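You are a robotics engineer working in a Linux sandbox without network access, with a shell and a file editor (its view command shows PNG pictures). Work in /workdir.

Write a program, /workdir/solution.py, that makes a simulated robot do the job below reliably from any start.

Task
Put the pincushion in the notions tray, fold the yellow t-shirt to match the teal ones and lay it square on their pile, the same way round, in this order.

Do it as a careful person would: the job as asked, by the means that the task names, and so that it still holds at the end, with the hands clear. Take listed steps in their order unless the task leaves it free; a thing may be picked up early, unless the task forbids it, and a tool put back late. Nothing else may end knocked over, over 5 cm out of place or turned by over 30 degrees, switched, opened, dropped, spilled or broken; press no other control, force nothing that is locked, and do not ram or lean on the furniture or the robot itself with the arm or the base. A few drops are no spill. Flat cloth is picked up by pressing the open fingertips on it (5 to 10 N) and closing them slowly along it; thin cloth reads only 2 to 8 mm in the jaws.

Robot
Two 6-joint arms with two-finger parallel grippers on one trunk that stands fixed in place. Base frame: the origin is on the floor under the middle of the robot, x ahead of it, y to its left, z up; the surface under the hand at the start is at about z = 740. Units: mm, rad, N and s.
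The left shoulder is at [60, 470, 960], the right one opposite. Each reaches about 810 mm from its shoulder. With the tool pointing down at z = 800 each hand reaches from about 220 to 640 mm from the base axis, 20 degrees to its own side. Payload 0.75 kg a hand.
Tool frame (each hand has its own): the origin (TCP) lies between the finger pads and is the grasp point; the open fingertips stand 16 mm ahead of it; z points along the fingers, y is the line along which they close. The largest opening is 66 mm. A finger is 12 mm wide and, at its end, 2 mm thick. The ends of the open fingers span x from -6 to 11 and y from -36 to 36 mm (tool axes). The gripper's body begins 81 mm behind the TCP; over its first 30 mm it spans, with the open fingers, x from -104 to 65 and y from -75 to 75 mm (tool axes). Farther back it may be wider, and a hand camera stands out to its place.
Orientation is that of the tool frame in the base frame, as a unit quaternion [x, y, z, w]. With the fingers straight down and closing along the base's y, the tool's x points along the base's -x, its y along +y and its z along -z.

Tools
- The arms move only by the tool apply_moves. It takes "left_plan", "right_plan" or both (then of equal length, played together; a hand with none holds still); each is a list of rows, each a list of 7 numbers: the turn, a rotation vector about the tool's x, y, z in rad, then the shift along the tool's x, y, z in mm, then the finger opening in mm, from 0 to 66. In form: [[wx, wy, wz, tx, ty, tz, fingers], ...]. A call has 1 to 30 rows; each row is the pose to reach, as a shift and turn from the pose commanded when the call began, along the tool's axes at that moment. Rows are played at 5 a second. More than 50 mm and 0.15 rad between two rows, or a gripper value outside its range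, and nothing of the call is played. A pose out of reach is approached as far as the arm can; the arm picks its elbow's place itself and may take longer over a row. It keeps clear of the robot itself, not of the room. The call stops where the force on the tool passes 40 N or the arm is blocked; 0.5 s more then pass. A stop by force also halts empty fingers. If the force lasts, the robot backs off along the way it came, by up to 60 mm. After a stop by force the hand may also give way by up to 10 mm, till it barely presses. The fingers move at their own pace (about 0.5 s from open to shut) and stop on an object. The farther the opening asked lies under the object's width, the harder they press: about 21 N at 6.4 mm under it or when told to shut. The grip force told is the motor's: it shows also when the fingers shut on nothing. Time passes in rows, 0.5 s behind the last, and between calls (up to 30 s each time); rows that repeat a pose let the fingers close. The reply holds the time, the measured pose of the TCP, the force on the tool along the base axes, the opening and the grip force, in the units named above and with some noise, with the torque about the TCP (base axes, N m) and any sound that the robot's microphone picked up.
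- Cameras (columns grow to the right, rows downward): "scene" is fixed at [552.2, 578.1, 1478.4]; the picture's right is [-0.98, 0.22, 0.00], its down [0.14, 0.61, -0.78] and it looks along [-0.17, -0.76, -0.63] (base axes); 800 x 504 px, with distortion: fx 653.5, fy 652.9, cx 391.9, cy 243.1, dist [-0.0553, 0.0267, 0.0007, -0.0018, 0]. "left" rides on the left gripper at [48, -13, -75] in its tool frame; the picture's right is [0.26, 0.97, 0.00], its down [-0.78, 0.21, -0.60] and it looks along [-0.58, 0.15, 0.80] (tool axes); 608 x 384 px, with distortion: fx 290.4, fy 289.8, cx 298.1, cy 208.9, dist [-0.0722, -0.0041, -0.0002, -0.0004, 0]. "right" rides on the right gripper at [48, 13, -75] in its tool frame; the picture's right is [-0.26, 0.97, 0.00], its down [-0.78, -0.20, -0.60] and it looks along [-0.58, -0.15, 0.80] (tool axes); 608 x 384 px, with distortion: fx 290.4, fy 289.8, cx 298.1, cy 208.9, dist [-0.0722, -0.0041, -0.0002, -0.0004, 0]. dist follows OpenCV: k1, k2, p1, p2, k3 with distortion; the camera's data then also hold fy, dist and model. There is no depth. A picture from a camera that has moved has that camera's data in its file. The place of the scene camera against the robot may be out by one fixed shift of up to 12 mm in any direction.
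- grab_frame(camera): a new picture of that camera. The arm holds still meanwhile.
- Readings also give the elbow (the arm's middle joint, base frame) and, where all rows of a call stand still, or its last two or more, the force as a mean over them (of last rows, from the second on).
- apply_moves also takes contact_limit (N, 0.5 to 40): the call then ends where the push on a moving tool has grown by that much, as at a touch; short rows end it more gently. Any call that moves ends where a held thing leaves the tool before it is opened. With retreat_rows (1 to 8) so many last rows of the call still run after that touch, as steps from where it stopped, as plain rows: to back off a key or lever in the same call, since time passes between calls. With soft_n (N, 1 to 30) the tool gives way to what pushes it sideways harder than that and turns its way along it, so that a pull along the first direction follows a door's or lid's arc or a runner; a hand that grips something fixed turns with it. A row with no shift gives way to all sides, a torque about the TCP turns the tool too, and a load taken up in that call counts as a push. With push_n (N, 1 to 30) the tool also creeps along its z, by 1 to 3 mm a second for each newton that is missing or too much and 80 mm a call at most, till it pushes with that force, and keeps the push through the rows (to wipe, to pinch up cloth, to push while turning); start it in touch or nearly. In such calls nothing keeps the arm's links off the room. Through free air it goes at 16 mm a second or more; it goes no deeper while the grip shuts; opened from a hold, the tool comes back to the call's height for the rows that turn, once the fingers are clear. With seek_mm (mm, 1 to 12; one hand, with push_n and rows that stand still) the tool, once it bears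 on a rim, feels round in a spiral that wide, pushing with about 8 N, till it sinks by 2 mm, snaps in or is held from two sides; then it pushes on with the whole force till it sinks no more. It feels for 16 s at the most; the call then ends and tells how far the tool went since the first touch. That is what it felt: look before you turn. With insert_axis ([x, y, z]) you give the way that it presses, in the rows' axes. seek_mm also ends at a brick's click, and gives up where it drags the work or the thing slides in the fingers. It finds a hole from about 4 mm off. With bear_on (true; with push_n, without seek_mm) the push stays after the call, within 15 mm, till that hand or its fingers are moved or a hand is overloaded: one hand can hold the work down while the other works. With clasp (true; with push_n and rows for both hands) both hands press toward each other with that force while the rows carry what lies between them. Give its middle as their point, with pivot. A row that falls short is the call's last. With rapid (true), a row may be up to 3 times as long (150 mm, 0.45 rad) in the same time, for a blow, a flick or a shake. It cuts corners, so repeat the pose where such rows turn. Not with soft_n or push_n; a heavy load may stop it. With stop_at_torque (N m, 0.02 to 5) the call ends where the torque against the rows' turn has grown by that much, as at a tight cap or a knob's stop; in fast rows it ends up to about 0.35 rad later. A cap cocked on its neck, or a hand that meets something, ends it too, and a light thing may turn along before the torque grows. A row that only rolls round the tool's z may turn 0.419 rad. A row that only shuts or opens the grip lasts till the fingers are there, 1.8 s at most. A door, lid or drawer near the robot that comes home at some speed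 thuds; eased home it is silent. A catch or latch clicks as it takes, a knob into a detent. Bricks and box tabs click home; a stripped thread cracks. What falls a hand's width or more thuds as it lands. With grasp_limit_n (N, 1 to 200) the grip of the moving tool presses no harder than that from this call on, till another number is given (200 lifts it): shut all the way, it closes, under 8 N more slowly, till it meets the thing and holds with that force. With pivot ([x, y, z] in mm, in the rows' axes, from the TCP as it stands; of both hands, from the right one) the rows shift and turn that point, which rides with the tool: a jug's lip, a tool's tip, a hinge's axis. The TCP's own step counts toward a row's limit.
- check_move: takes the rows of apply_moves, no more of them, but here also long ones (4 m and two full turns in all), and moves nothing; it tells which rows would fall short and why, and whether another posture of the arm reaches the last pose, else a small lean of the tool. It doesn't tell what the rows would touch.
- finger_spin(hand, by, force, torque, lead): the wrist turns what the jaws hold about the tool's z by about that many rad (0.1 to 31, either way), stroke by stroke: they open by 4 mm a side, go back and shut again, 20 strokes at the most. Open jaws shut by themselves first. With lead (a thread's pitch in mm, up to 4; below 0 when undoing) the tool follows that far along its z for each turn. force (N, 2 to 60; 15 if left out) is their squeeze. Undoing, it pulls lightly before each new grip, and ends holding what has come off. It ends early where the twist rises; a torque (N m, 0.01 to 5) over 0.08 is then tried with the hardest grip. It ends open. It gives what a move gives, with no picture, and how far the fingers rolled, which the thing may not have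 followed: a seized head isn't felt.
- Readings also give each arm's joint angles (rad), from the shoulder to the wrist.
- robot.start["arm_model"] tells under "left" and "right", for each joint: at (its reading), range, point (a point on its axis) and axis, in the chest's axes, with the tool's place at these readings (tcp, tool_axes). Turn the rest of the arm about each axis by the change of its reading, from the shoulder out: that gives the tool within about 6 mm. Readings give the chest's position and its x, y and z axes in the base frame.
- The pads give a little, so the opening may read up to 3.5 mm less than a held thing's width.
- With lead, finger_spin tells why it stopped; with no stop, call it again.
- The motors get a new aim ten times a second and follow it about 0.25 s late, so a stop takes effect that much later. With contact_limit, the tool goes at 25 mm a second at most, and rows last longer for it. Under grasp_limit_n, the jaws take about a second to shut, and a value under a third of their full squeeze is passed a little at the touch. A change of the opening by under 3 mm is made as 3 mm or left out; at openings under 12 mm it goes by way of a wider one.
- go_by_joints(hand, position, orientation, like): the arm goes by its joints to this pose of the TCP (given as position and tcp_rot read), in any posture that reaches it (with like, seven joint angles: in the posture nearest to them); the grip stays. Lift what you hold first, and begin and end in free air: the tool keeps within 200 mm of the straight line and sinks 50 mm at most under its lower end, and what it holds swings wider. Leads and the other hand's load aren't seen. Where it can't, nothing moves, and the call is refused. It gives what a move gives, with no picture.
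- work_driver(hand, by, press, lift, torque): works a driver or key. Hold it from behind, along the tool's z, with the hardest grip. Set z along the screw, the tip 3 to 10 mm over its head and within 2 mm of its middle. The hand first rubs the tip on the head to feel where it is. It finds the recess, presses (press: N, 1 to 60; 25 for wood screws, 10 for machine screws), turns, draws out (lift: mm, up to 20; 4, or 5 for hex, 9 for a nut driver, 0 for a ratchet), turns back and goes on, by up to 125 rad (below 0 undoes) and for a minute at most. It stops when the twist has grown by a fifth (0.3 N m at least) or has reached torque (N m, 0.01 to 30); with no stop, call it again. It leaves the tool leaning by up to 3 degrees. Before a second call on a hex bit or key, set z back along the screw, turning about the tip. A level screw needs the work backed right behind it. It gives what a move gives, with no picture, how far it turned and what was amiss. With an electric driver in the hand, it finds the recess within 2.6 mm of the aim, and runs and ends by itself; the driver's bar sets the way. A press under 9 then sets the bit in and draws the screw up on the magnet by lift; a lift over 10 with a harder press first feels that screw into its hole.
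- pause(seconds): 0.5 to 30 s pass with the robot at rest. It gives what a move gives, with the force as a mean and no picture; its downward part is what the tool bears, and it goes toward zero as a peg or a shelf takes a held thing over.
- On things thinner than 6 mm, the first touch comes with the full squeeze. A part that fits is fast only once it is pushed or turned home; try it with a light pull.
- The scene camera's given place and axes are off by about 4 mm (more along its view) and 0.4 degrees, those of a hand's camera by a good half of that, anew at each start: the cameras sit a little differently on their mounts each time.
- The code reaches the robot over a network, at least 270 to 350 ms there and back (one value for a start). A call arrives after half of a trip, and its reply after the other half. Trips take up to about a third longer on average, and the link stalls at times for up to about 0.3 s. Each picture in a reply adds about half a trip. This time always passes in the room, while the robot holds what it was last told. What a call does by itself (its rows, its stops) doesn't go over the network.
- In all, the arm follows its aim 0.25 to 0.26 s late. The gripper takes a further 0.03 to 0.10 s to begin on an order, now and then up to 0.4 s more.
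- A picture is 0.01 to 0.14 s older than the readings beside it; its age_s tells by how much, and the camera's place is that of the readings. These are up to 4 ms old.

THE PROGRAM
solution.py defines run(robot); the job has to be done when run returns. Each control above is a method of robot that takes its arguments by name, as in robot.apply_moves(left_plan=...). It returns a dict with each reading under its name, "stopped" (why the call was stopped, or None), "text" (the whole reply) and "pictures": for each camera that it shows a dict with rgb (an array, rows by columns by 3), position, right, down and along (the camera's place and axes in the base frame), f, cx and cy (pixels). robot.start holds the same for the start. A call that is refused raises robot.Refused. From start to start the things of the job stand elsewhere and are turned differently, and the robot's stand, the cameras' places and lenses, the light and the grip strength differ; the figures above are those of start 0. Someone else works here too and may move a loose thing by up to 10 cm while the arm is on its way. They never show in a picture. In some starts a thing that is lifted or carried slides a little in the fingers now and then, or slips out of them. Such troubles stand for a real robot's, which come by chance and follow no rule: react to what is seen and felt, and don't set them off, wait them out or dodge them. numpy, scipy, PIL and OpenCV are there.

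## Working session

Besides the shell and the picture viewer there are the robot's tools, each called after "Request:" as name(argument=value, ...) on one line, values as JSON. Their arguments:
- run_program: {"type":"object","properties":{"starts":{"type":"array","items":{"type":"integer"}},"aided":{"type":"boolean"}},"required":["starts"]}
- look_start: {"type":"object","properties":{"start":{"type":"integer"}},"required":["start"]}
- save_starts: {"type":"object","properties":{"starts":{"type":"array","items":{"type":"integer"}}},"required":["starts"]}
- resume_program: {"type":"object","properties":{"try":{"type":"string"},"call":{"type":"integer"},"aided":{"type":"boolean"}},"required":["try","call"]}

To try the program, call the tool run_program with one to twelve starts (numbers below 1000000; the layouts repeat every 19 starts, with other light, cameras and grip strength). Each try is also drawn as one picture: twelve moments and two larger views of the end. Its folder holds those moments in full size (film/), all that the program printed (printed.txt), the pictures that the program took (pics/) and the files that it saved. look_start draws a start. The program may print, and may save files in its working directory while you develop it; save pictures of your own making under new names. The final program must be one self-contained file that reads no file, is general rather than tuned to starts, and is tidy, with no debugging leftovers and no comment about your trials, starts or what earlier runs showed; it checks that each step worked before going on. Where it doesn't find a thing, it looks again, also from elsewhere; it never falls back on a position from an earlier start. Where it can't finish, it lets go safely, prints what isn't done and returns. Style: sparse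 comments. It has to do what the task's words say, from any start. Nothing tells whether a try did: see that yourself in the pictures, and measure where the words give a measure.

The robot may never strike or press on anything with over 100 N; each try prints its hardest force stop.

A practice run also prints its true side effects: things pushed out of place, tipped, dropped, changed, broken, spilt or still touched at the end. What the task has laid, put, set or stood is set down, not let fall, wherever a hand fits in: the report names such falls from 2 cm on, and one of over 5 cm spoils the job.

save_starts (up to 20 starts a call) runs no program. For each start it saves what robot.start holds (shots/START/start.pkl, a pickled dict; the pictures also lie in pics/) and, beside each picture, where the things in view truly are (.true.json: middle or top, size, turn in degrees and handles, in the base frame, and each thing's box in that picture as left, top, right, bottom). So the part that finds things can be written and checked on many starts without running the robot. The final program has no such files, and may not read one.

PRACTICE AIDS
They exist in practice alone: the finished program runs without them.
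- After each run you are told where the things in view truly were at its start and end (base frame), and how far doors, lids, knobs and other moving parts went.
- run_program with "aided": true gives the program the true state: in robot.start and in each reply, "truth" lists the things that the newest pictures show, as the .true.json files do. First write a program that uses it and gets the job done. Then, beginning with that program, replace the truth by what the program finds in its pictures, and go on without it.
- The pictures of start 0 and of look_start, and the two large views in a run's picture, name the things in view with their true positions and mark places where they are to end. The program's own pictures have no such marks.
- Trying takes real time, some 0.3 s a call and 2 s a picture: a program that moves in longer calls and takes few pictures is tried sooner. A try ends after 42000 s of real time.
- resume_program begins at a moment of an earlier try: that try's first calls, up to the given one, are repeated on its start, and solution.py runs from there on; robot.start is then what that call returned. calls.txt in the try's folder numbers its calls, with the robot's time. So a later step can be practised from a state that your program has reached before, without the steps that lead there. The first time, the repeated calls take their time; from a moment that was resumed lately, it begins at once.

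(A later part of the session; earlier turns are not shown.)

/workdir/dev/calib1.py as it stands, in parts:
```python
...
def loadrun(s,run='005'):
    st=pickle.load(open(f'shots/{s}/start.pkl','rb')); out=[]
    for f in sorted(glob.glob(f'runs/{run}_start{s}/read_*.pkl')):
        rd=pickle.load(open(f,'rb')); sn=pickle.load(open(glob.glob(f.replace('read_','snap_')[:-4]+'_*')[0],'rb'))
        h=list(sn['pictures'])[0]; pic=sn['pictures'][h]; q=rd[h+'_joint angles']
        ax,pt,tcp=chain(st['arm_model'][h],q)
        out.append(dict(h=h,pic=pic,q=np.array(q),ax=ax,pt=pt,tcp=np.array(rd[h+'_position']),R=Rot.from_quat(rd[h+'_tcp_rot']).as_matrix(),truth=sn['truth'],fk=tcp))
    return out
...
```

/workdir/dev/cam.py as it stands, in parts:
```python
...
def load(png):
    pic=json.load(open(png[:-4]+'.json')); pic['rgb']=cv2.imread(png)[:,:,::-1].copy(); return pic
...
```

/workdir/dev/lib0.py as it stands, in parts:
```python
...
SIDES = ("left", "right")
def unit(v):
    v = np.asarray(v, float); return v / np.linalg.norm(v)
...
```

View /workdir/runs/005_start8/film.png

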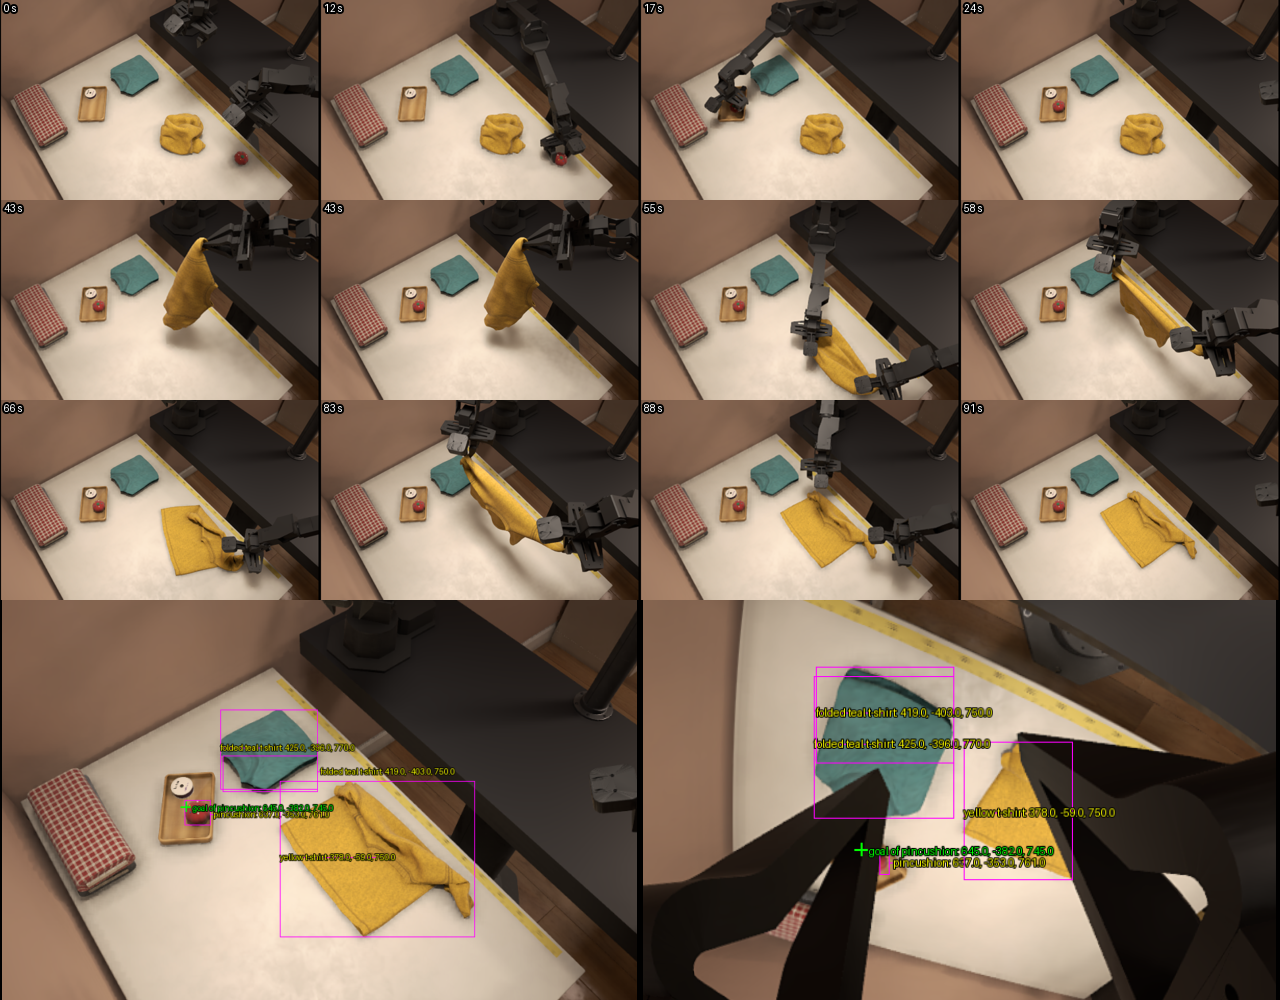

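```bash
cd /workdir; cat dev/mont.py; python3 dev/mont.py tmp/m1.png 6 304 $(for s in 0 1 2 3 4 5 6 7 9 10 11 13 20 22 25 27 31 33; do echo shots/$s/pics/000_left.png shots/$s/pics/000_right.png; done); python3 - <<'E'
import pickle,numpy as np
for s in range(0,19):
    st=pickle.load(open(f'shots/{s}/start.pkl','rb'))
    print(s,st['left_position'],st['right_position'],st['left_opening'],st['chest position'],np.round(st['left_joint angles'],2),np.round(st['right_joint angles'],2))
print(st['arm_model'])
E
```

```text
import sys,cv2,numpy as np
out=sys.argv[1]; cols=int(sys.argv[2]); w=int(sys.argv[3]); files=sys.argv[4:]
ims=[]
for f in files:
    im=cv2.imread(f); h=int(round(w*0.63))
    s=min(w/im.shape[1],h/im.shape[0]); im=cv2.resize(im,None,fx=s,fy=s,interpolation=cv2.INTER_AREA if s<1 else cv2.INTER_CUBIC)
    c=np.zeros((h,w,3),np.uint8); c[:im.shape[0],:im.shape[1]]=im[:h,:w]
    cv2.putText(c,f.split('/')[-1][:-4],(5,16),0,0.5,(0,255,0),1); ims.append(c)
while len(ims)%cols: ims.append(ims[0]*0)
cv2.imwrite(out,np.vstack([np.hstack(ims[i:i+cols]) for i in range(0,len(ims),cols)]))
0 [288.4, 18.2, 1037.7] [376.1, -275.2, 1009.1] 65.9 [0.1, -0.1, 960.0] [1.1  0.6  0.   0.76 0.   1.81 1.1 ] [0.55 0.07 0.   1.66 0.   1.44 0.55]
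1 [347.8, 56.5, 970.0] [371.1, -256.8, 1036.9] 66.0 [-0.0, 0.1, 959.9] [0.96 0.56 0.   1.06 0.   1.55 0.96] [0.6  0.08 0.   1.56 0.   1.53 0.6 ]
2 [342.8, 85.1, 1005.0] [312.0, -166.0, 1075.5] 66.0 [0.0, -0.0, 960.0] [0.94 0.44 0.   1.13 0.   1.59 0.93] [0.88 0.14 0.   1.35 0.   1.68 0.87]
3 [285.6, 46.8, 1056.9] [363.7, -299.1, 1000.8] 66.0 [-0.0, -0.1, 960.0] [1.08 0.47 0.   0.91 0.   1.78 1.08] [ 0.51 -0.    0.    1.78  0.    1.39  0.51]
4 [351.0, 38.0, 1004.6] [454.3, -374.5, 1014.8] 66.0 [0.2, 0.1, 960.0] [0.98 0.65 0.   0.79 0.   1.73 0.97] [0.24 0.18 0.   1.5  0.   1.49 0.23]
5 [347.5, 64.6, 1024.0] [343.5, -279.6, 1071.5] 66.0 [0.1, -0.0, 959.7] [0.96 0.53 0.   0.92 0.   1.71 0.95] [ 0.59 -0.04  0.    1.59  0.    1.62  0.59]
6 [340.4, 94.2, 1029.4] [381.0, -281.0, 1041.8] 65.9 [-0.0, -0.1, 960.0] [0.93 0.41 0.   1.1  0.   1.65 0.92] [ 0.53  0.06  0.    1.56 -0.    1.54  0.53]
7 [351.7, 21.0, 969.2] [410.4, -368.5, 996.3] 66.0 [0.0, -0.1, 960.0] [1.   0.71 0.   0.79 0.   1.66 0.99] [0.28 0.05 0.   1.72 0.   1.39 0.28]
8 [336.0, 109.4, 1001.5] [307.6, -174.5, 1092.8] 66.0 [0.1, -0.0, 959.9] [0.92 0.35 0.   1.28 0.   1.53 0.91] [0.87 0.11 0.   1.32 0.   1.73 0.87]
9 [286.6, 39.9, 1045.4] [367.1, -270.0, 1072.6] 66.1 [-0.2, 0.1, 960.1] [1.09 0.5  0.   0.91 0.   1.76 1.08] [0.58 0.04 0.   1.48 0.   1.64 0.57]
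10 [341.7, 88.3, 970.6] [438.6, -315.3, 1034.6] 65.9 [0.0, 0.1, 960.0] [0.94 0.44 0.   1.25 0.   1.47 0.93] [0.39 0.18 0.   1.42 0.   1.56 0.39]
11 [327.7, 132.1, 1031.3] [318.7, -152.3, 1021.1] 66.1 [0.0, -0.1, 959.8] [0.9  0.26 0.   1.32 0.   1.58 0.9 ] [0.89 0.19 0.   1.46 0.   1.51 0.88]
12 [321.6, 147.2, 1045.0] [313.9, -162.7, 1089.5] 66.0 [-0.0, 0.0, 960.1] [0.89 0.21 0.   1.35 0.   1.6  0.89] [0.88 0.16 0.   1.27 0.   1.73 0.88]
13 [331.7, 122.3, 1008.4] [434.7, -313.0, 1013.2] 66.0 [0.0, -0.0, 959.8] [0.91 0.3  0.   1.34 0.   1.52 0.91] [0.4  0.18 0.   1.5  0.   1.49 0.39]
14 [344.3, 75.4, 970.4] [309.9, -170.2, 1096.1] 66.0 [-0.1, -0.3, 959.9] [0.95 0.48 0.   1.18 0.   1.5  0.94] [0.88 0.13 0.   1.28 0.   1.75 0.87]
15 [333.5, 116.2, 1030.3] [357.4, -216.4, 1026.5] 66.0 [0.0, 0.1, 959.9] [0.91 0.32 0.   1.23 0.   1.61 0.91] [0.7  0.12 0.   1.53 0.   1.51 0.7 ]
16 [324.5, 141.7, 1061.6] [307.1, -175.2, 1095.2] 66.0 [-0.1, 0.2, 960.0] [0.89 0.23 0.   1.26 0.   1.67 0.89] [0.87 0.11 0.   1.32 0.   1.73 0.87]
17 [338.0, 103.2, 971.2] [260.4, -126.1, 1093.9] 65.9 [0.1, 0.1, 960.0] [0.92 0.38 0.   1.34 0.   1.44 0.92] [1.04 0.16 0.   1.26 0.   1.75 1.04]
18 [275.7, 86.8, 1047.9] [353.8, -222.4, 1026.5] 66.1 [-0.1, 0.0, 960.0] [1.06 0.3  0.   1.21 0.   1.66 1.05] [0.7  0.1  0.   1.56 0.   1.5  0.7 ]
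{'left': {'at': [1.05732, 0.29828, 0.0, 1.21143, 0.00157, 1.65597, 1.05296], 'range': [[-3.05433, 3.05433], [-1.81514, 1.22173], [0.0, 0.0], [0.03491, 3.10669], [-3.05433, 3.05433], [-1.8326, 2.19911], [-3.05433, 3.05433]], 'point': [[60.0, 470.0, -48.1], [60.0, 470.0, 0.0], [60.0, 470.0, 0.0], [131.3, 343.6, 269.3], [229.3, 169.8, 281.5], [278.4, 82.8, 287.6], [277.0, 84.9, 182.9]], 'axis': [[0.0, 0.0, -1.0], [0.871, 0.4913, 0.0], [0.0, 0.0, 0.0], [0.871, 0.4913, 0.0], [-0.4904, 0.8694, -0.0611], [0.8711, 0.4912, -0.0015], [0.0132, -0.0202, 0.9997]], 'slides': [False, False, False, False, False, False, False], 'tcp': [275.8, 86.9, 87.9], 'tool_axes': [[-0.9999, 0.0035, 0.0124], [0.0037, 0.9998, 0.0201], [-0.0124, 0.0202, -0.9997]]}, 'right': {'at': [0.7004, 0.10053, 0.0, 1.55806, 0.0007, 1.50186, 0.69499], 'range': [[-3.05433, 3.05433], [-1.81514, 1.22173], [0.0, 0.0], [0.03491, 3.10669], [-3.05433, 3.05433], [-1.8326, 2.19911], [-3.05433, 3.05433]], 'point': [[60.0, -470.0, -48.0], [60.0, -470.0, 0.0], [60.0, -470.0, 0.0], [128.3, -412.4, 292.5], [280.6, -284.0, 275.0], [356.8, -219.8, 266.2], [355.3, -221.0, 161.5]], 'axis': [[0.0, 0.0, 1.0], [-0.6445, 0.7646, 0.0], [0.0, 0.0, 0.0], [-0.6445, 0.7646, 0.0], [0.7617, 0.642, -0.0877], [-0.6444, 0.7647, 0.0007], [-0.0148, -0.0115, -0.9998]], 'slides': [False, False, False, False, False, False, False], 'tcp': [353.9, -222.1, 66.5], 'tool_axes': [[-0.9999, -0.0044, 0.0141], [-0.0045, 0.9999, -0.0115], [-0.014, -0.0115, -0.9998]]}}
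```

View /workdir/tmp/m1.png

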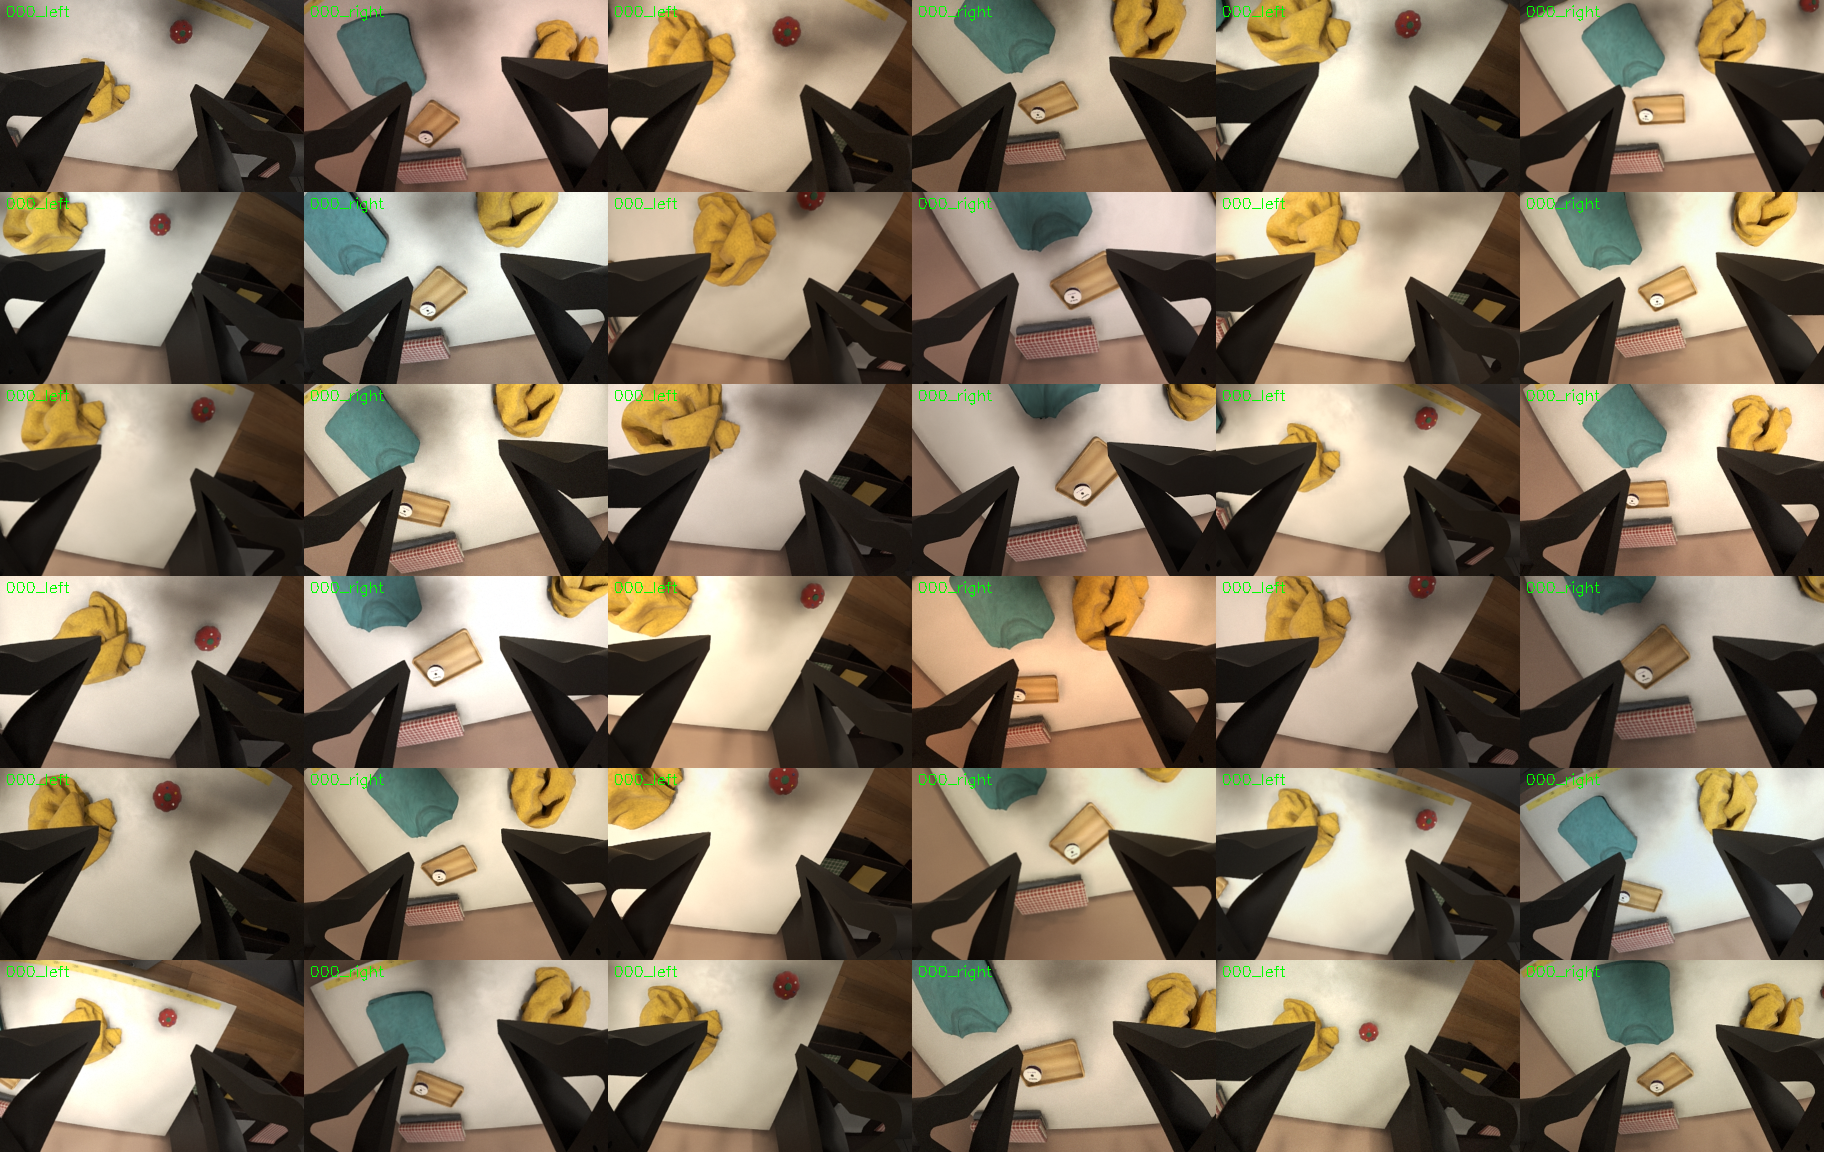

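```bash
mkdir -p /workdir/src && cd /workdir && cat > src/a_geom.py <<'E'
"""Pincushion into the tray, then spread, fold and stack the yellow t-shirt."""
import cv2
import numpy as np
from scipy import ndimage
from scipy.optimize import least_squares
from scipy.spatial.transform import Rotation

HANDS = ("left", "right")
SIGN = {"left": 1.0, "right": -1.0}
SHOULDER = {hand: np.array([60.0, 470.0 * SIGN[hand], 960.0]) for hand in HANDS}
UPPER_ARM, FOREARM, WRIST = 305.85, 300.0, 199.75
FINGERTIP = 16.0
OPEN = 66.0
TABLE = 740.0
UP = np.array([0.0, 0.0, 1.0])


class Failed(Exception):
    pass


# ---------------------------------------------------------------- geometry

def norm(v):
    return float(np.linalg.norm(v))


def unit(v):
    return np.asarray(v, float) / max(norm(v), 1e-9)


def turn(rotvec):
    return Rotation.from_rotvec(rotvec).as_matrix()


def rotvec(R):
    return Rotation.from_matrix(R).as_rotvec()


def heading(v):
    return float(np.degrees(np.arctan2(v[1], v[0])))


def toward(degrees):
    return np.array([np.cos(np.radians(degrees)), np.sin(np.radians(degrees))])


def wrap(degrees, period=360.0):
    return (degrees + period / 2) % period - period / 2


def left_of(v):
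    return np.array([-v[1], v[0]])


def at(xy, height=0.0):
    return np.array([xy[0], xy[1], TABLE + height])


def tool(yaw, lean=0.0, lean_to=None):
    """Fingers down with the camera looking toward yaw, then their tips swung toward lean_to."""
    axis = np.append(-left_of(toward(yaw if lean_to is None else lean_to)), 0.0)
    return turn(np.radians(lean) * axis) @ turn(np.radians(yaw) * UP) @ np.diag([-1.0, 1.0, -1.0])


def outward(hand, point):
    return heading(np.asarray(point)[:2] - SHOULDER[hand][:2])


def joint_lines(hand, p, R):
    """Directions of the six joint axes at a tool pose, and a point on each."""
    shoulder, wrist = SHOULDER[hand], p - WRIST * R[:, 2]
    span = wrist - shoulder
    side = unit(np.cross(UP, span))
    cos_bend = (span @ span + UPPER_ARM ** 2 - FOREARM ** 2) / (2 * norm(span) * UPPER_ARM)
    elbow = shoulder + UPPER_ARM * turn(-np.arccos(np.clip(cos_bend, -1, 1)) * side) @ unit(span)
    forearm = unit(wrist - elbow)
    axes = [UP, side, side, forearm, unit(np.cross(forearm, R[:, 2])), R[:, 2]]
    return np.array(axes), np.array([shoulder, shoulder, elbow, wrist, wrist, wrist])


def joint_shift(lines, offsets):
    """The rigid motion (Q, t) of the tool when the joints turn by the offsets."""
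    Q, t = np.eye(3), np.zeros(3)
    for step, point in zip(turn(lines[0] * offsets[:, None]), lines[1]):
        Q, t = Q @ step, t + Q @ (point - step @ point)
    return Q, t


def reachable(hand, p, R):
    if not 230 < norm(p - WRIST * R[:, 2] - SHOULDER[hand]) < 588:
        return False
    axes, _ = joint_lines(hand, p, R)
    pitch = np.arccos(np.clip(axes[3] @ axes[5], -1, 1))
    return 0.25 < pitch < 2.08 and axes[4] @ axes[1] > 0.1 and axes[4] @ R[:, 1] > -0.9


E
cat > src/b_view.py <<'E'
# ---------------------------------------------------------------- pictures

# Where the open fingers stand in a hand camera's picture, with a margin.
FINGERS = {
    "left": [[(0, 132), (130, 114), (219, 110), (220, 156), (104, 384), (0, 384)],
             [(386, 158), (402, 156), (608, 256), (608, 384), (410, 384), (381, 196)]],
    "right": [[(608, 122), (470, 106), (382, 103), (381, 150), (503, 384), (608, 384)],
              [(215, 152), (199, 150), (0, 256), (0, 384), (190, 384), (220, 190)]],
}


class View:
    """A hand camera's picture, white-balanced on the table top."""

    def __init__(self, hand, picture, p, R):
        self.hand, self.R = hand, R
        self.lines = joint_lines(hand, p, R)
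        self.read_place = np.array(picture["position"], float)
        self.read_axes = np.array([picture[k] for k in ("right", "down", "along")], float).T
        self.place, self.axes = self.read_place, self.read_axes
        self.K = np.array([[picture["f"], 0, picture["cx"]],
                           [0, picture.get("fy", picture["f"]), picture["cy"]], [0, 0, 1]])
        self.dist = np.array(picture.get("dist", np.zeros(5)), float)
        rgb = np.asarray(picture["rgb"], np.float32)
        fingers = np.zeros(rgb.shape[:2], np.uint8)
        for outline in FINGERS[hand]:
            cv2.fillPoly(fingers, [np.array(outline)], 1)
        self.clear = fingers == 0
        pixels = cv2.blur(rgb, (5, 5))[self.clear][::7]
        least = pixels.min(axis=1)
        white = pixels[(least >= np.percentile(least, 80)) & (least <= np.percentile(least, 95))]
        self.rgb = rgb / np.maximum(np.median(white, axis=0), 1)

    def correct(self, error):
        """Place the camera by an arm's errors: six joint offsets, the mount's turn and shift."""
        Q, t = joint_shift(self.lines, error[:6])
        self.axes = Q @ turn(self.R @ error[6:9]) @ self.read_axes
        self.place = Q @ (self.read_place + self.R @ error[9:12]) + t
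        return self

    def project(self, points):
        q = (np.asarray(points, float) - self.place) @ self.axes
        x, y = (q[..., i] / np.maximum(q[..., 2], 1e-6) for i in (0, 1))
        k1, k2, p1, p2, _ = self.dist
        r2 = np.minimum(x * x + y * y, 2.5)
        gain = 1 + k1 * r2 + k2 * r2 * r2
        u = x * gain + 2 * p1 * x * y + p2 * (r2 + 2 * x * x)
        v = y * gain + 2 * p2 * x * y + p1 * (r2 + 2 * y * y)
        uv = np.stack([u, v], axis=-1) * np.diag(self.K)[:2] + self.K[:2, 2]
        return np.where(r2[..., None] < 2.5, uv, -100.0)

    def rays(self, pixels):
        pixels = np.array(pixels, float).reshape(-1, 1, 2)
        xy = cv2.undistortPointsIter(pixels, self.K, self.dist, None, None, (3, 30, 1e-8))[:, 0]
        return np.column_stack([xy, np.ones(len(xy))])

    def ground(self, rays, height=0.0):
        rays = rays @ self.axes.T
        reach = (self.place[2] - TABLE - height) / np.maximum(-rays[..., 2:], 1e-3)
        return self.place[:2] + rays[..., :2] * reach

    def table_borders(self):
        """Straight borders of the white top, as pairs of rays with the top on their left."""
        rgb = cv2.undistort(self.rgb, self.K, self.dist)
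        clear = cv2.undistort(self.clear.astype(np.float32), self.K, self.dist) > 0.99
        soft = cv2.blur(rgb, (3, 3))
        white = (soft.min(axis=2) > 0.78 * soft.max(axis=2)) & (soft.min(axis=2) > 0.35) & clear
        blue = np.clip(200 * rgb[..., 2], 0, 255).astype(np.uint8)
        found = cv2.createLineSegmentDetector().detect(blue)[0]
        borders = []
        for a, b in ([] if found is None else found.reshape(-1, 2, 2).astype(float)):
            if norm(b - a) < 35:
                continue
            along, normal = np.linspace(a, b, 12), left_of(unit(b - a))

            def beside(image, offset):
                return ndimage.map_coordinates(image, (along + offset * normal).T[::-1], order=0).mean()

            if beside(blue, 3) > beside(blue, -3):
                a, b, normal = b, a, -normal
            if min(beside(white, -4), beside(white, -10)) > 0.7 and beside(clear, 3) > 0.7:
                borders.append((np.array([a, b]) - self.K[:2, 2]) / np.diag(self.K)[:2])
        return np.concatenate([np.reshape(borders, (-1, 2, 2)), np.ones((len(borders), 2, 1))], axis=2)


# ---------------------------------------------------------------- calibration

ERROR_SPREAD = np.r_[np.radians([2, 0.7, 0.7, 4, 3, 3]), np.radians([0.25] * 3), [1.5] * 3]
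SIDE_AXIS = np.array([0, 0, 1, 1])
SIDE_SIGN = np.array([-1.0, 1.0, -1.0, 1.0])


def calibrate(views):
    """Fit both arms' errors so that all views show the same rectangular table top.

    Returns the errors, the top's sides (near, far, right, left) and the pixels of border that agree."""
    borders = [view.table_borders() for view in views]
    lengths = [norm_rows(b[:, 1] - b[:, 0]) * view.K[0, 0] for view, b in zip(views, borders)]

    def place(x):
        errors = dict(zip(HANDS, x[:24].reshape(2, 12) * ERROR_SPREAD))
        for view in views:
            view.correct(errors[view.hand])
        return errors

    def classify():
        kinds, offsets = [], []
        for view, b in zip(views, borders):
            ends = view.ground(b)
            run = ends[:, 1] - ends[:, 0]
            bearing = np.degrees(np.arctan2(-run[:, 0], run[:, 1]))
            off = np.abs(wrap(bearing[:, None] - np.array([180, 0, -90, 90])))
            kind = off.argmin(axis=1)
            offsets.append(ends.mean(axis=1)[np.arange(len(b)), SIDE_AXIS[kind]])
            kinds.append(np.where(off.min(axis=1) < 16, kind, -1))
        return kinds, offsets

    def misses(x, kinds, directions_only):
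        place(x)
        out = []
        for view, b, kind in zip(views, borders, kinds):
            rays = b @ view.axes.T / norm_rows(b)[..., None]
            axis, row = SIDE_AXIS[kind], np.arange(len(b))
            if directions_only:
                miss = np.cross(rays[:, 0], rays[:, 1])[row, 1 - axis][:, None] * [0.5, -0.5]
            else:
                normal = np.zeros((len(b), 3))
                normal[row, axis] = view.place[2] - TABLE
                normal[:, 2] = x[24 + kind] - view.place[axis]
                miss = np.einsum("nkj,nj->nk", rays, normal / norm_rows(normal)[:, None])
            out.append(np.where(kind[:, None] >= 0, miss * view.K[0, 0], 100.0))
        return np.concatenate(out)

    def refine(x, kinds, directions_only, tolerance):
        for _ in range(3):
            miss = misses(x, kinds, directions_only)
            trust = 1 / (1 + (miss ** 2).mean(axis=1) / tolerance ** 2)
            weight = trust * np.sqrt(np.concatenate(lengths) / 100) / max(tolerance, 0.6)

            def cost(y):
                return np.r_[(misses(y, kinds, directions_only) * weight[:, None]).ravel(), y[:24]]

            now = cost(x)
            J = np.array([cost(x + step) - now for step in 1e-3 * np.eye(28)]).T / 1e-3
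            x = x - np.linalg.solve(J.T @ J + 1e-6 * np.eye(28), J.T @ now)
        return x

    x = np.zeros(28)
    place(x)
    for tolerance in (6, 3, 1.5):
        x = refine(x, classify()[0], True, tolerance)
    kinds, offsets = classify()
    kind, offset, length = map(np.concatenate, (kinds, offsets, lengths))
    for side in range(4):
        out, weight = SIDE_SIGN[side] * offset[kind == side], length[kind == side]
        if not len(out):
            return None
        support = (np.abs(out[:, None] - out) < 30) @ weight
        x[24 + side] = SIDE_SIGN[side] * out[np.argmax(support)]
    for tolerance in (12, 6, 3, 1.5, 0.8):
        x = refine(x, classify()[0], False, tolerance)
    good = np.abs(misses(x, classify()[0], False)).max(axis=1) < 1.5
    owner = np.concatenate([[view.hand] * len(b) for view, b in zip(views, borders)])
    return place(x), x[24:], min(length[good & (owner == hand)].sum() for hand in HANDS)


E
python3 - <<'E'
import re
s=open('/workdir/src/a_geom.py').read()
s=s.replace('''def unit(v):''','''def norm_rows(v):
    return np.linalg.norm(v, axis=-1)


def unit(v):''')
open('/workdir/src/a_geom.py','w').write(s)
E
cat > dev/tcal.py <<'E'
import sys,time,pickle,glob
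exec(open('src/a_geom.py').read()+open('src/b_view.py').read())
sys.path.insert(0,'dev'); import calib1
np.set_printoptions(suppress=True,linewidth=200,precision=2)
def tcp_err(h,e):
    out=[]
    for x in (300,450,600):
        for y in (-100,50,200):
            p=np.array([x,y*SIGN[h],756.]); 
            for lean in range(0,60,5):
                R=tool(outward(h,p),lean)
                if reachable(h,p,R): break
            Q,t=joint_shift(joint_lines(h,p,R),e[:6]); out.append(Q@p+t-p)
    return np.array(out)
if __name__=='__main__':
  for s in (1,4,12):
    D=calib1.loadrun(s); V=[View(d['h'],d['pic'],d['tcp'],d['R']) for d in D]
    t=time.time(); E,sides,sup=calibrate(V); print(s,sides,sup,time.time()-t)
    for h in HANDS: print(h,np.degrees(E[h][:9]),E[h][9:],tcp_err(h,E[h]).mean(0))
    P=np.array([t for d in D for t in d['truth'] if t['name']=='pincushion'][0]['centre'])
    ims=[]
    for v in V[:6]+V[24:30]:
        im=np.clip(cv2.undistort(v.rgb,v.K,v.dist)*220,0,255).astype(np.uint8)[:,:,::-1].copy()
        im[cv2.undistort(v.clear.astype(np.uint8),v.K,v.dist)==0,0]=120
        for b in v.table_borders():
            q=(b@v.K.T)[:,:2].astype(int); cv2.arrowedLine(im,tuple(map(int,q[0])),tuple(map(int,q[1])),(0,0,255),1,tipLength=.05)
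        ims.append(im)
    cv2.imwrite(f'tmp/b{s}.png',np.vstack([np.hstack(ims[i:i+3]) for i in range(0,12,3)]))
E
python3 dev/tcal.py
```

```text
1 [ 226.82  888.91 -686.46  309.87] 8066.288027347085 5.184187412261963
left [ 2.35 -0.43 -0.08 -7.16 -1.71  0.01 -0.02 -0.17 -0.02] [ 0.99  0.66 -0.97] [10.23 -1.33  7.37]
right [ 1.11  0.32 -0.26 -4.16 -1.75  1.68 -0.01 -0.25 -0.01] [-3.22  0.27  2.61] [3.13 5.15 0.06]
4 [ 219.1   882.   -684.13  314.4 ] 7926.064713718872 5.274139165878296
left [-0.65  0.25 -0.24  1.84 -1.31 -1.86 -0.03  0.17  0.06] [-2.19 -2.71  1.7 ] [ 1.53 -4.68 -0.08]
right [ 0.69  0.37 -0.46 -2.59  1.53  2.04 -0.06 -0.12  0.02] [-3.08 -1.22 -1.79] [-2.63 -2.47 -2.36]
12 [ 213.48  875.54 -634.62  364.34] 8350.285008116414 4.8889548778533936
left [-0.06  0.08 -0.18  0.23  1.98  2.86  0.14 -0.21  0.02] [ 0.49 -0.08  0.31] [-3.76  4.06 -1.36]
right [ 0.79  0.2  -0.2  -2.79  2.27 -1.59 -0.13 -0.18  0.  ] [ 0.14 -0.55 -1.88] [-5.05 -4.4  -2.52]
```

View /workdir/tmp/b4.png

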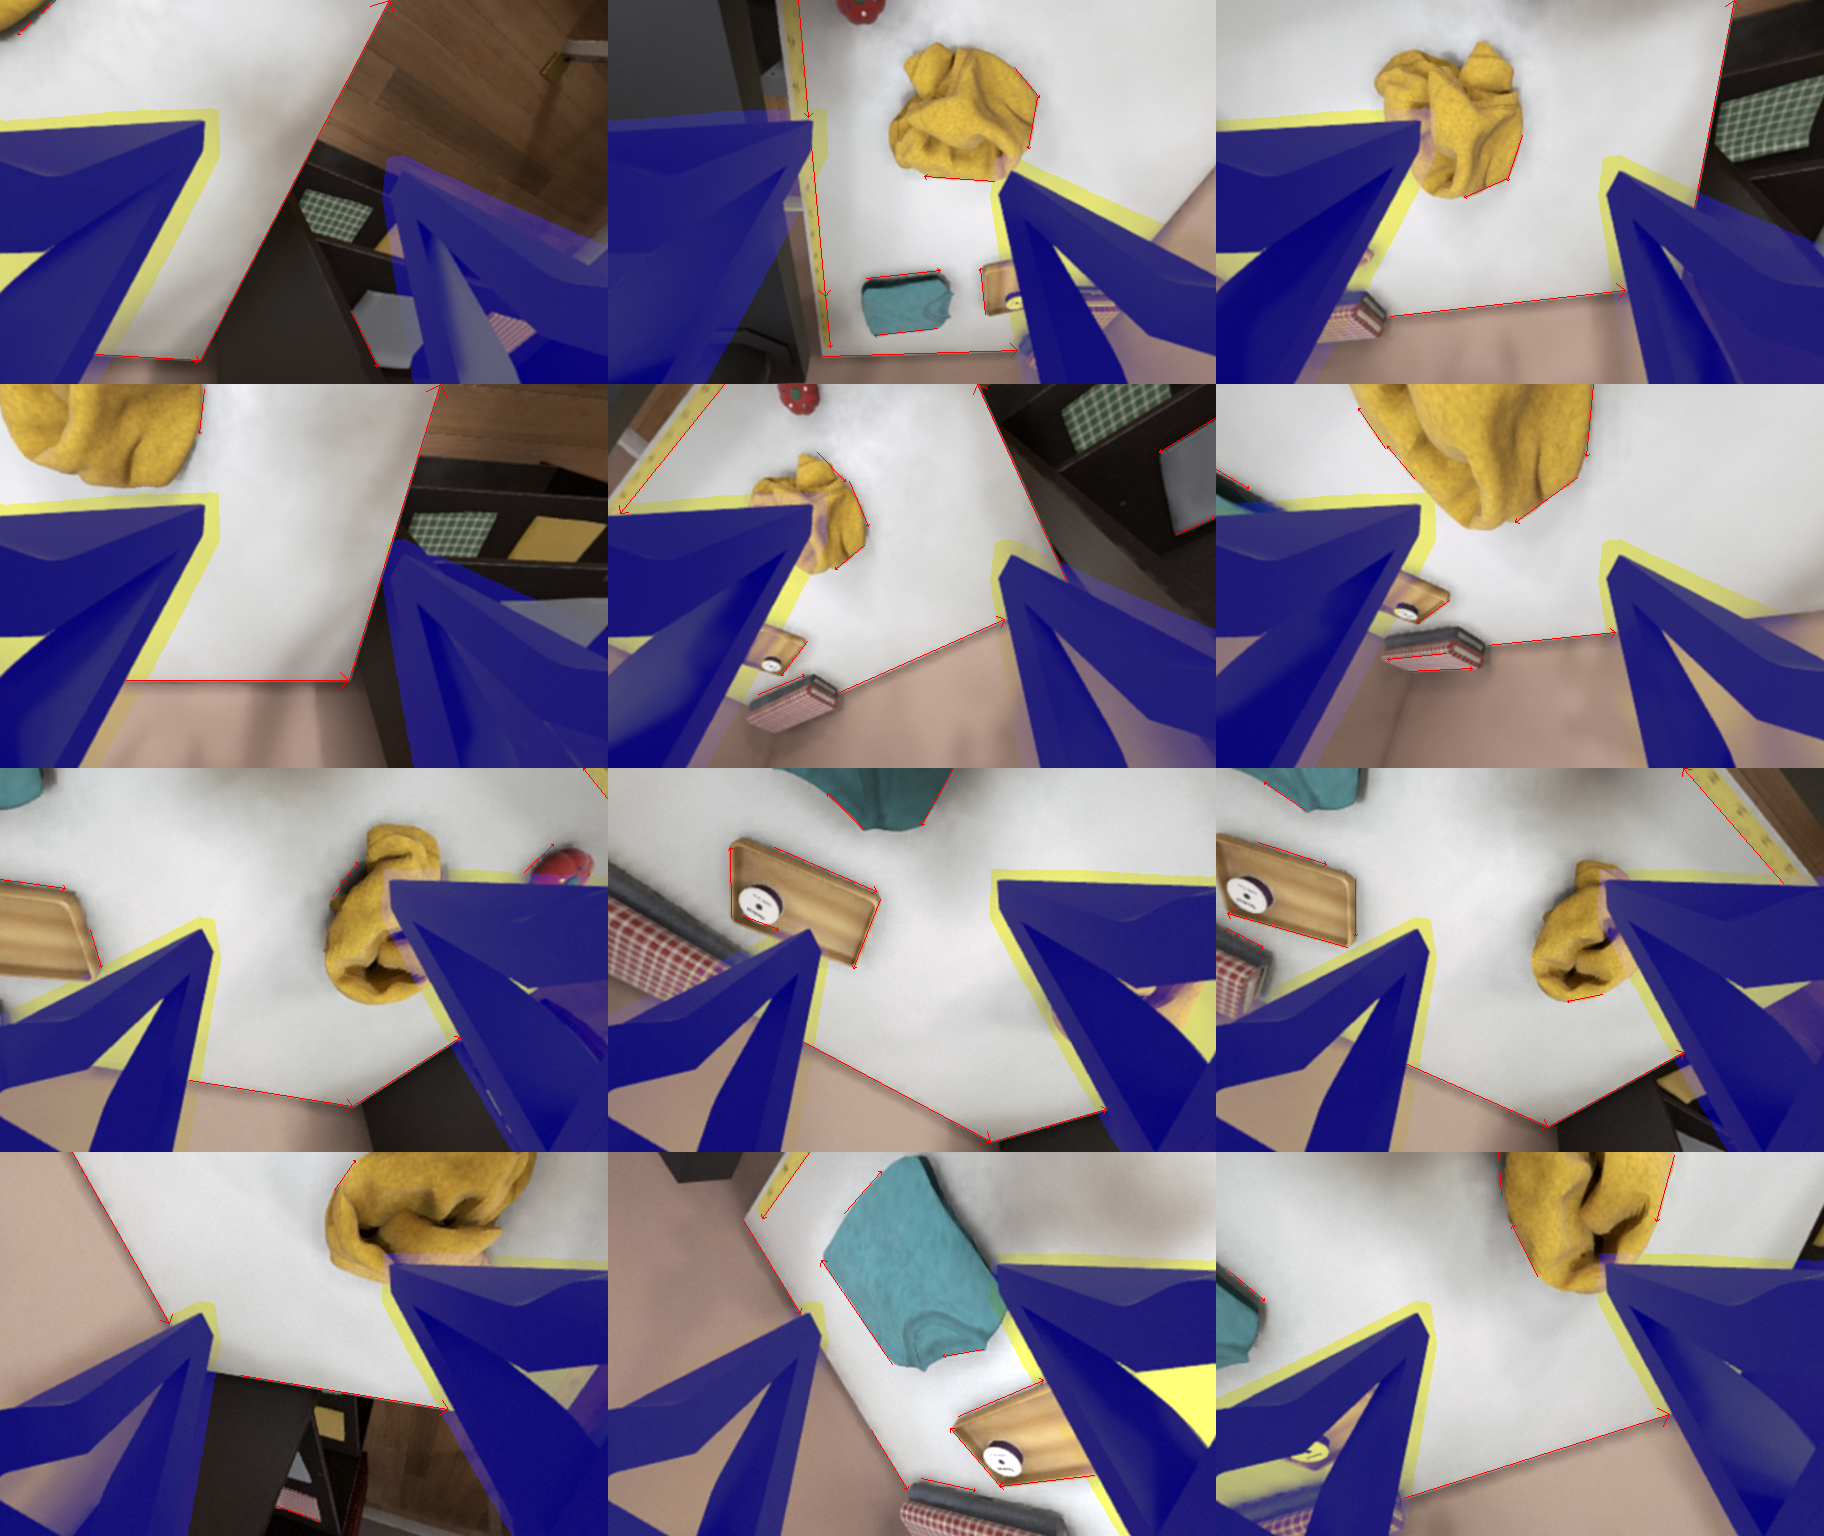

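```bash
cd /workdir && cat > dev/design.py <<'E'
import sys,pickle
exec(open('src/a_geom.py').read()+open('src/b_view.py').read())
np.set_printoptions(suppress=True,linewidth=200,precision=2)
st=pickle.load(open('shots/4/start.pkl','rb'))
base={}
for h in HANDS:
    p=np.array(st[h+'_position']); R=Rotation.from_quat(st[h+'_tcp_rot']).as_matrix(); v=View(h,st['pictures'][h],p,R)
    base[h]=(v,R.T@(v.place-p),R.T@v.axes)
import copy
def fake(h,p,R):
    v0,c,A=base[h]; v=copy.copy(v0); v.R=R; v.lines=joint_lines(h,p,R); v.read_place=p+R@c; v.read_axes=R@A; return v.correct(np.zeros(12))
TABLES=[(226,890,-687,310),(190,853,-740,260),(270,933,-615,385)]
def info(h,p,R,E):
    v=fake(h,p,R); H=np.zeros((28,28)); o=0 if h=='left' else 12
    for k in range(4):
        ax=k//2
        t=np.arange(E[2]+(50 if k==0 else 400),E[3]-(50 if k==0 else 0),10.) if ax==0 else np.arange(E[0],E[1]-(200 if k==2 else 0),10.)
        P=np.zeros((len(t),3)); P[:,2]=740; P[:,ax]=E[k]; P[:,1-ax]=t
        v.correct(np.zeros(12)); u=v.project(P); ok=(u[:,0]>3)&(u[:,0]<604)&(u[:,1]>3)&(u[:,1]<380)
        ok[ok]=v.clear[u[ok,1].astype(int),u[ok,0].astype(int)]
        lab,n=ndimage.label(ok)
        for i in range(1,n+1):
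            e=u[lab==i][[0,-1]]; L=norm(e[1]-e[0])
            if L<50: continue
            b=v.rays(e); b/=norm_rows(b)[:,None]
            def f(x):
                v.correct(x[o:o+12]*ERROR_SPREAD); nn=np.zeros(3); nn[ax]=v.place[2]-740; nn[2]=E[k]+x[24+k]-v.place[ax]
                return 290*(b@v.axes.T)@unit(nn)
            J=np.zeros((2,28)); f0=f(np.zeros(28))
            for j in list(range(o,o+12))+[24+k]: J[:,j]=(f(1e-3*np.eye(28)[j])-f0)/1e-3
            H+=J.T@J*min(L,200)/100/0.6**2
    return H
W=[]
for h,o in(('left',0),('right',12)):
    for x in (300,450,600):
        for y in (-100,50,200)+((400,) if h=='right' else ()):
            p=np.array([x,y*SIGN[h],756.])
            for lean in range(0,60,5):
                R=tool(outward(h,p),lean)
                if reachable(h,p,R): break
            ax,pt=joint_lines(h,p,R); J=np.zeros((3,28)); J[:,o:o+6]=(np.cross(ax,p-pt)*ERROR_SPREAD[:6,None]).T; W.append(J)
W=np.vstack(W); H0=np.diag([1.]*24+[1e-4]*4)
def score(Hs): return np.mean([np.sqrt(np.trace(W@np.linalg.solve(H0+H,W.T))/len(W)*3) for H in Hs])
rng=np.random.default_rng(0); C=[]
for h in HANDS:
    n=0
    while n<250:
        p=np.round([rng.uniform(280,560),SIGN[h]*rng.uniform(-100,200 if h=='left' else 420),rng.uniform(920,1280)],-1)
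        yaw=np.round(outward(h,p)+rng.uniform(-70,70),-1); lean=5*np.round(rng.uniform(-30,30)/5); R=tool(yaw,lean)
        if not all(reachable(h,p+d,R) for d in (0,[0,0,15],[15,0,0],[0,-15*SIGN[h],0])): continue
        n+=1; C.append((h,p,yaw,lean,np.array([info(h,p,R,E) for E in TABLES])))
pickle.dump(C,open('tmp/cands.pkl','wb'))
for N in (4,6,8):
    sel=[int(rng.integers(250))+250*(i%2) for i in range(2*N)]
    for sweep in range(4):
        for i in range(2*N):
            rest=sum(C[j][4] for k,j in enumerate(sel) if k!=i); r=[j for j in range(250*(i%2),250*(i%2)+250) if j not in sel[:i]+sel[i+1:]]
            sel[i]=r[int(np.argmin([score(rest+C[j][4]) for j in r]))]
    print(N,score(sum(C[j][4] for j in sel)))
    for j in sorted(sel): print('  ',C[j][:4])
E
python3 dev/design.py
```

```text
4 1.7157229615336902
   ('left', array([540., 190., 930.]), np.float64(20.0), np.float64(30.0))
   ('left', array([290., -10., 960.]), np.float64(-40.0), np.float64(-0.0))
   ('left', array([ 290.,  190., 1080.]), np.float64(-0.0), np.float64(-20.0))
   ('left', array([ 360.,  170., 1110.]), np.float64(-70.0), np.float64(5.0))
   ('right', array([410., -40., 970.]), np.float64(80.0), np.float64(30.0))
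   ('right', array([ 390., -380., 1150.]), np.float64(50.0), np.float64(-5.0))
   ('right', array([ 310., -240.,  950.]), np.float64(110.0), np.float64(20.0))
   ('right', array([ 310., -120., 1070.]), np.float64(110.0), np.float64(-25.0))
6 1.2652058523055028
   ('left', array([540., 190., 930.]), np.float64(20.0), np.float64(30.0))
   ('left', array([290., -40., 950.]), np.float64(-90.0), np.float64(10.0))
   ('left', array([380., -30., 920.]), np.float64(-120.0), np.float64(30.0))
   ('left', array([290., 100., 920.]), np.float64(-120.0), np.float64(-30.0))
   ('left', array([ 290.,  190., 1080.]), np.float64(-0.0), np.float64(-20.0))
   ('left', array([350., 180., 920.]), np.float64(-90.0), np.float64(30.0))
   ('right', array([ 370., -100., 1020.]), np.float64(90.0), np.float64(30.0))
   ('right', array([300.,  10., 950.]), np.float64(40.0), np.float64(15.0))
   ('right', array([ 310., -120., 1070.]), np.float64(110.0), np.float64(-25.0))
   ('right', array([ 320., -400., 1110.]), np.float64(30.0), np.float64(-15.0))
   ('right', array([ 460., -330., 1200.]), np.float64(-30.0), np.float64(20.0))
   ('right', array([460., -20., 930.]), np.float64(90.0), np.float64(20.0))
8 1.028284255942632
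   ('left', array([540., 190., 930.]), np.float64(20.0), np.float64(30.0))
   ('left', array([ 400.,  200., 1070.]), np.float64(-80.0), np.float64(15.0))
   ('left', array([290., -40., 950.]), np.float64(-90.0), np.float64(10.0))
   ('left', array([380., -30., 920.]), np.float64(-120.0), np.float64(30.0))
   ('left', array([290., 100., 920.]), np.float64(-120.0), np.float64(-30.0))
   ('left', array([ 340.,  100., 1030.]), np.float64(20.0), np.float64(-25.0))
   ('left', array([290., -10., 960.]), np.float64(-40.0), np.float64(-0.0))
   ('left', array([310., 180., 950.]), np.float64(-20.0), np.float64(-20.0))
   ('right', array([ 300., -410.,  920.]), np.float64(-50.0), np.float64(-25.0))
   ('right', array([410., -40., 970.]), np.float64(80.0), np.float64(30.0))
   ('right', array([ 450., -330., 1200.]), np.float64(80.0), np.float64(25.0))
   ('right', array([ 380., -320., 1130.]), np.float64(30.0), np.float64(-10.0))
   ('right', array([ 330., -400., 1030.]), np.float64(80.0), np.float64(-25.0))
   ('right', array([ 560., -110.,  960.]), np.float64(30.0), np.float64(30.0))
   ('right', array([ 280., -420., 1040.]), np.float64(10.0), np.float64(20.0))
   ('right', array([290., -60., 940.]), np.float64(100.0), np.float64(15.0))
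```

```bash
cd /workdir && cat > dev/layouts.py <<'E'
import json,glob,numpy as np,pickle
def things(s):
    T={}
    for f in glob.glob(f'shots/{s}/pics/*.true.json'):
        for t in json.load(open(f))['things']:
            n=t['name']
            if 'teal' in n: n='teal_top' if t['centre'][2]>760 else 'teal_low'
            if n=='notions tray' and 'top' not in t: continue
            T[n]=t
    return T
def box(c,size,yaw):
    a=np.radians(yaw); R=np.array([[np.cos(a),-np.sin(a)],[np.sin(a),np.cos(a)]])
    return np.array(c[:2])+np.array([[1,1],[1,-1],[-1,-1],[-1,1]])*np.array(size[:2])/2@R.T
if __name__=='__main__':
  for s in range(19):
    T=things(s); T.update({k:v for k,v in things(s+19).items() if k not in T})
    tr=T['notions tray']; p=T['teal_top']; Y=T['yellow t-shirt']
    B=box(tr['top'],[170,110],tr['yaw']); P=box(p['centre'],p['size'],p['yaw'])
    A=np.array(Y['own_corners'][2])
    print(s,'pin',T['pincushion']['centre'][:2],'heap',Y['centre'][:2],'A',A[:2],'dR %.0f dL %.0f'%(np.hypot(*(A[:2]-[60,-470])),np.hypot(*(A[:2]-[60,470]))),'pile',p['centre'][:2],p['yaw'],'left',P[P[:,1].argmax()].round(),'tray',tr['top'][:2],'left',B[B[:,1].argmax()].round())
E
python3 dev/layouts.py
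```

```text
0 pin [277.0, 97.0] heap [506.0, -80.0] A [487.  16.] dR 647 dL 623 pile [393.0, -470.0] -97.0 left [ 305. -369.] tray [617.0, -439.0] left [ 612. -338.]
1 pin [306.0, 87.0] heap [426.0, -86.0] A [375.  -3.] dR 563 dL 568 pile [365.0, -385.0] -70.0 left [ 428. -266.] tray [605.0, -369.0] left [ 638. -273.]
2 pin [290.0, 159.0] heap [355.0, -55.0] A [357.  43.] dR 593 dL 520 pile [327.0, -316.0] -75.0 left [ 400. -203.] tray [538.0, -276.0] left [ 492. -186.]
3 pin [307.0, 95.0] heap [359.0, -178.0] A [339. -83.] dR 477 dL 619 pile [324.0, -542.0] -81.0 left [ 408. -438.] tray [553.0, -401.0] left [ 553. -300.]
4 pin [285.0, 117.0] heap [424.0, -6.0] A [367.  74.] dR 625 dL 501 pile [398.0, -420.0] -82.0 left [ 484. -317.] tray [616.0, -370.0] left [ 642. -272.]
5 pin [235.0, 51.0] heap [377.0, -43.0] A [378.  55.] dR 614 dL 523 pile [332.0, -437.0] -96.0 left [ 242. -337.] tray [556.0, -327.0] left [ 589. -231.]
6 pin [270.0, 206.0] heap [382.0, -97.0] A [346.  -6.] dR 545 dL 555 pile [363.0, -457.0] -76.0 left [ 438. -346.] tray [606.0, -446.0] left [ 611. -345.]
7 pin [243.0, 20.0] heap [401.0, -94.0] A [421.   1.] dR 593 dL 592 pile [302.0, -362.0] -78.0 left [ 381. -253.] tray [563.0, -353.0] left [ 556. -252.]
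8 pin [327.0, 175.0] heap [441.0, -43.0] A [431.  54.] dR 642 dL 557 pile [425.0, -396.0] -92.0 left [ 329. -303.] tray [648.0, -386.0] left [ 653. -285.]
9 pin [258.0, 177.0] heap [476.0, -86.0] A [448.   7.] dR 615 dL 604 pile [391.0, -417.0] -67.0 left [ 447. -295.] tray [617.0, -445.0] left [ 571. -355.]
10 pin [362.0, 216.0] heap [442.0, -6.0] A [451.  91.] dR 684 dL 545 pile [354.0, -443.0] -100.0 left [ 272. -337.] tray [574.0, -350.0] left [ 605. -254.]
11 pin [291.0, 281.0] heap [370.0, -57.0] A [340.  36.] dR 578 dL 516 pile [299.0, -260.0] -86.0 left [ 392. -163.] tray [559.0, -308.0] left [ 523. -213.]
12 pin [347.0, 258.0] heap [494.0, 44.0] A [459. 135.] dR 725 dL 521 pile [343.0, -369.0] -91.0 left [ 245. -277.] tray [554.0, -243.0] left [ 600. -153.]
13 pin [247.0, 214.0] heap [394.0, 4.0] A [345.  89.] dR 627 dL 476 pile [316.0, -424.0] -89.0 left [ 414. -332.] tray [551.0, -396.0] left [ 561. -295.]
14 pin [427.0, 165.0] heap [494.0, -9.0] A [471.  86.] dR 691 dL 562 pile [375.0, -326.0] -102.0 left [ 296. -217.] tray [609.0, -320.0] left [ 618. -219.]
15 pin [226.0, 223.0] heap [343.0, -18.0] A [358.  78.] dR 624 dL 492 pile [324.0, -361.0] -74.0 left [ 395. -247.] tray [567.0, -247.0] left [ 558. -146.]
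16 pin [369.0, 205.0] heap [373.0, 45.0] A [379. 142.] dR 690 dL 458 pile [338.0, -443.0] -76.0 left [ 413. -332.] tray [587.0, -269.0] left [ 613. -171.]
17 pin [318.0, 205.0] heap [360.0, -60.0] A [339.  35.] dR 577 dL 517 pile [314.0, -347.0] -79.0 left [ 394. -240.] tray [559.0, -352.0] left [ 588. -255.]
18 pin [362.0, 185.0] heap [455.0, -119.0] A [464. -22.] dR 603 dL 637 pile [416.0, -344.0] -94.0 left [ 323. -247.] tray [633.0, -359.0] left [ 676. -267.]
```

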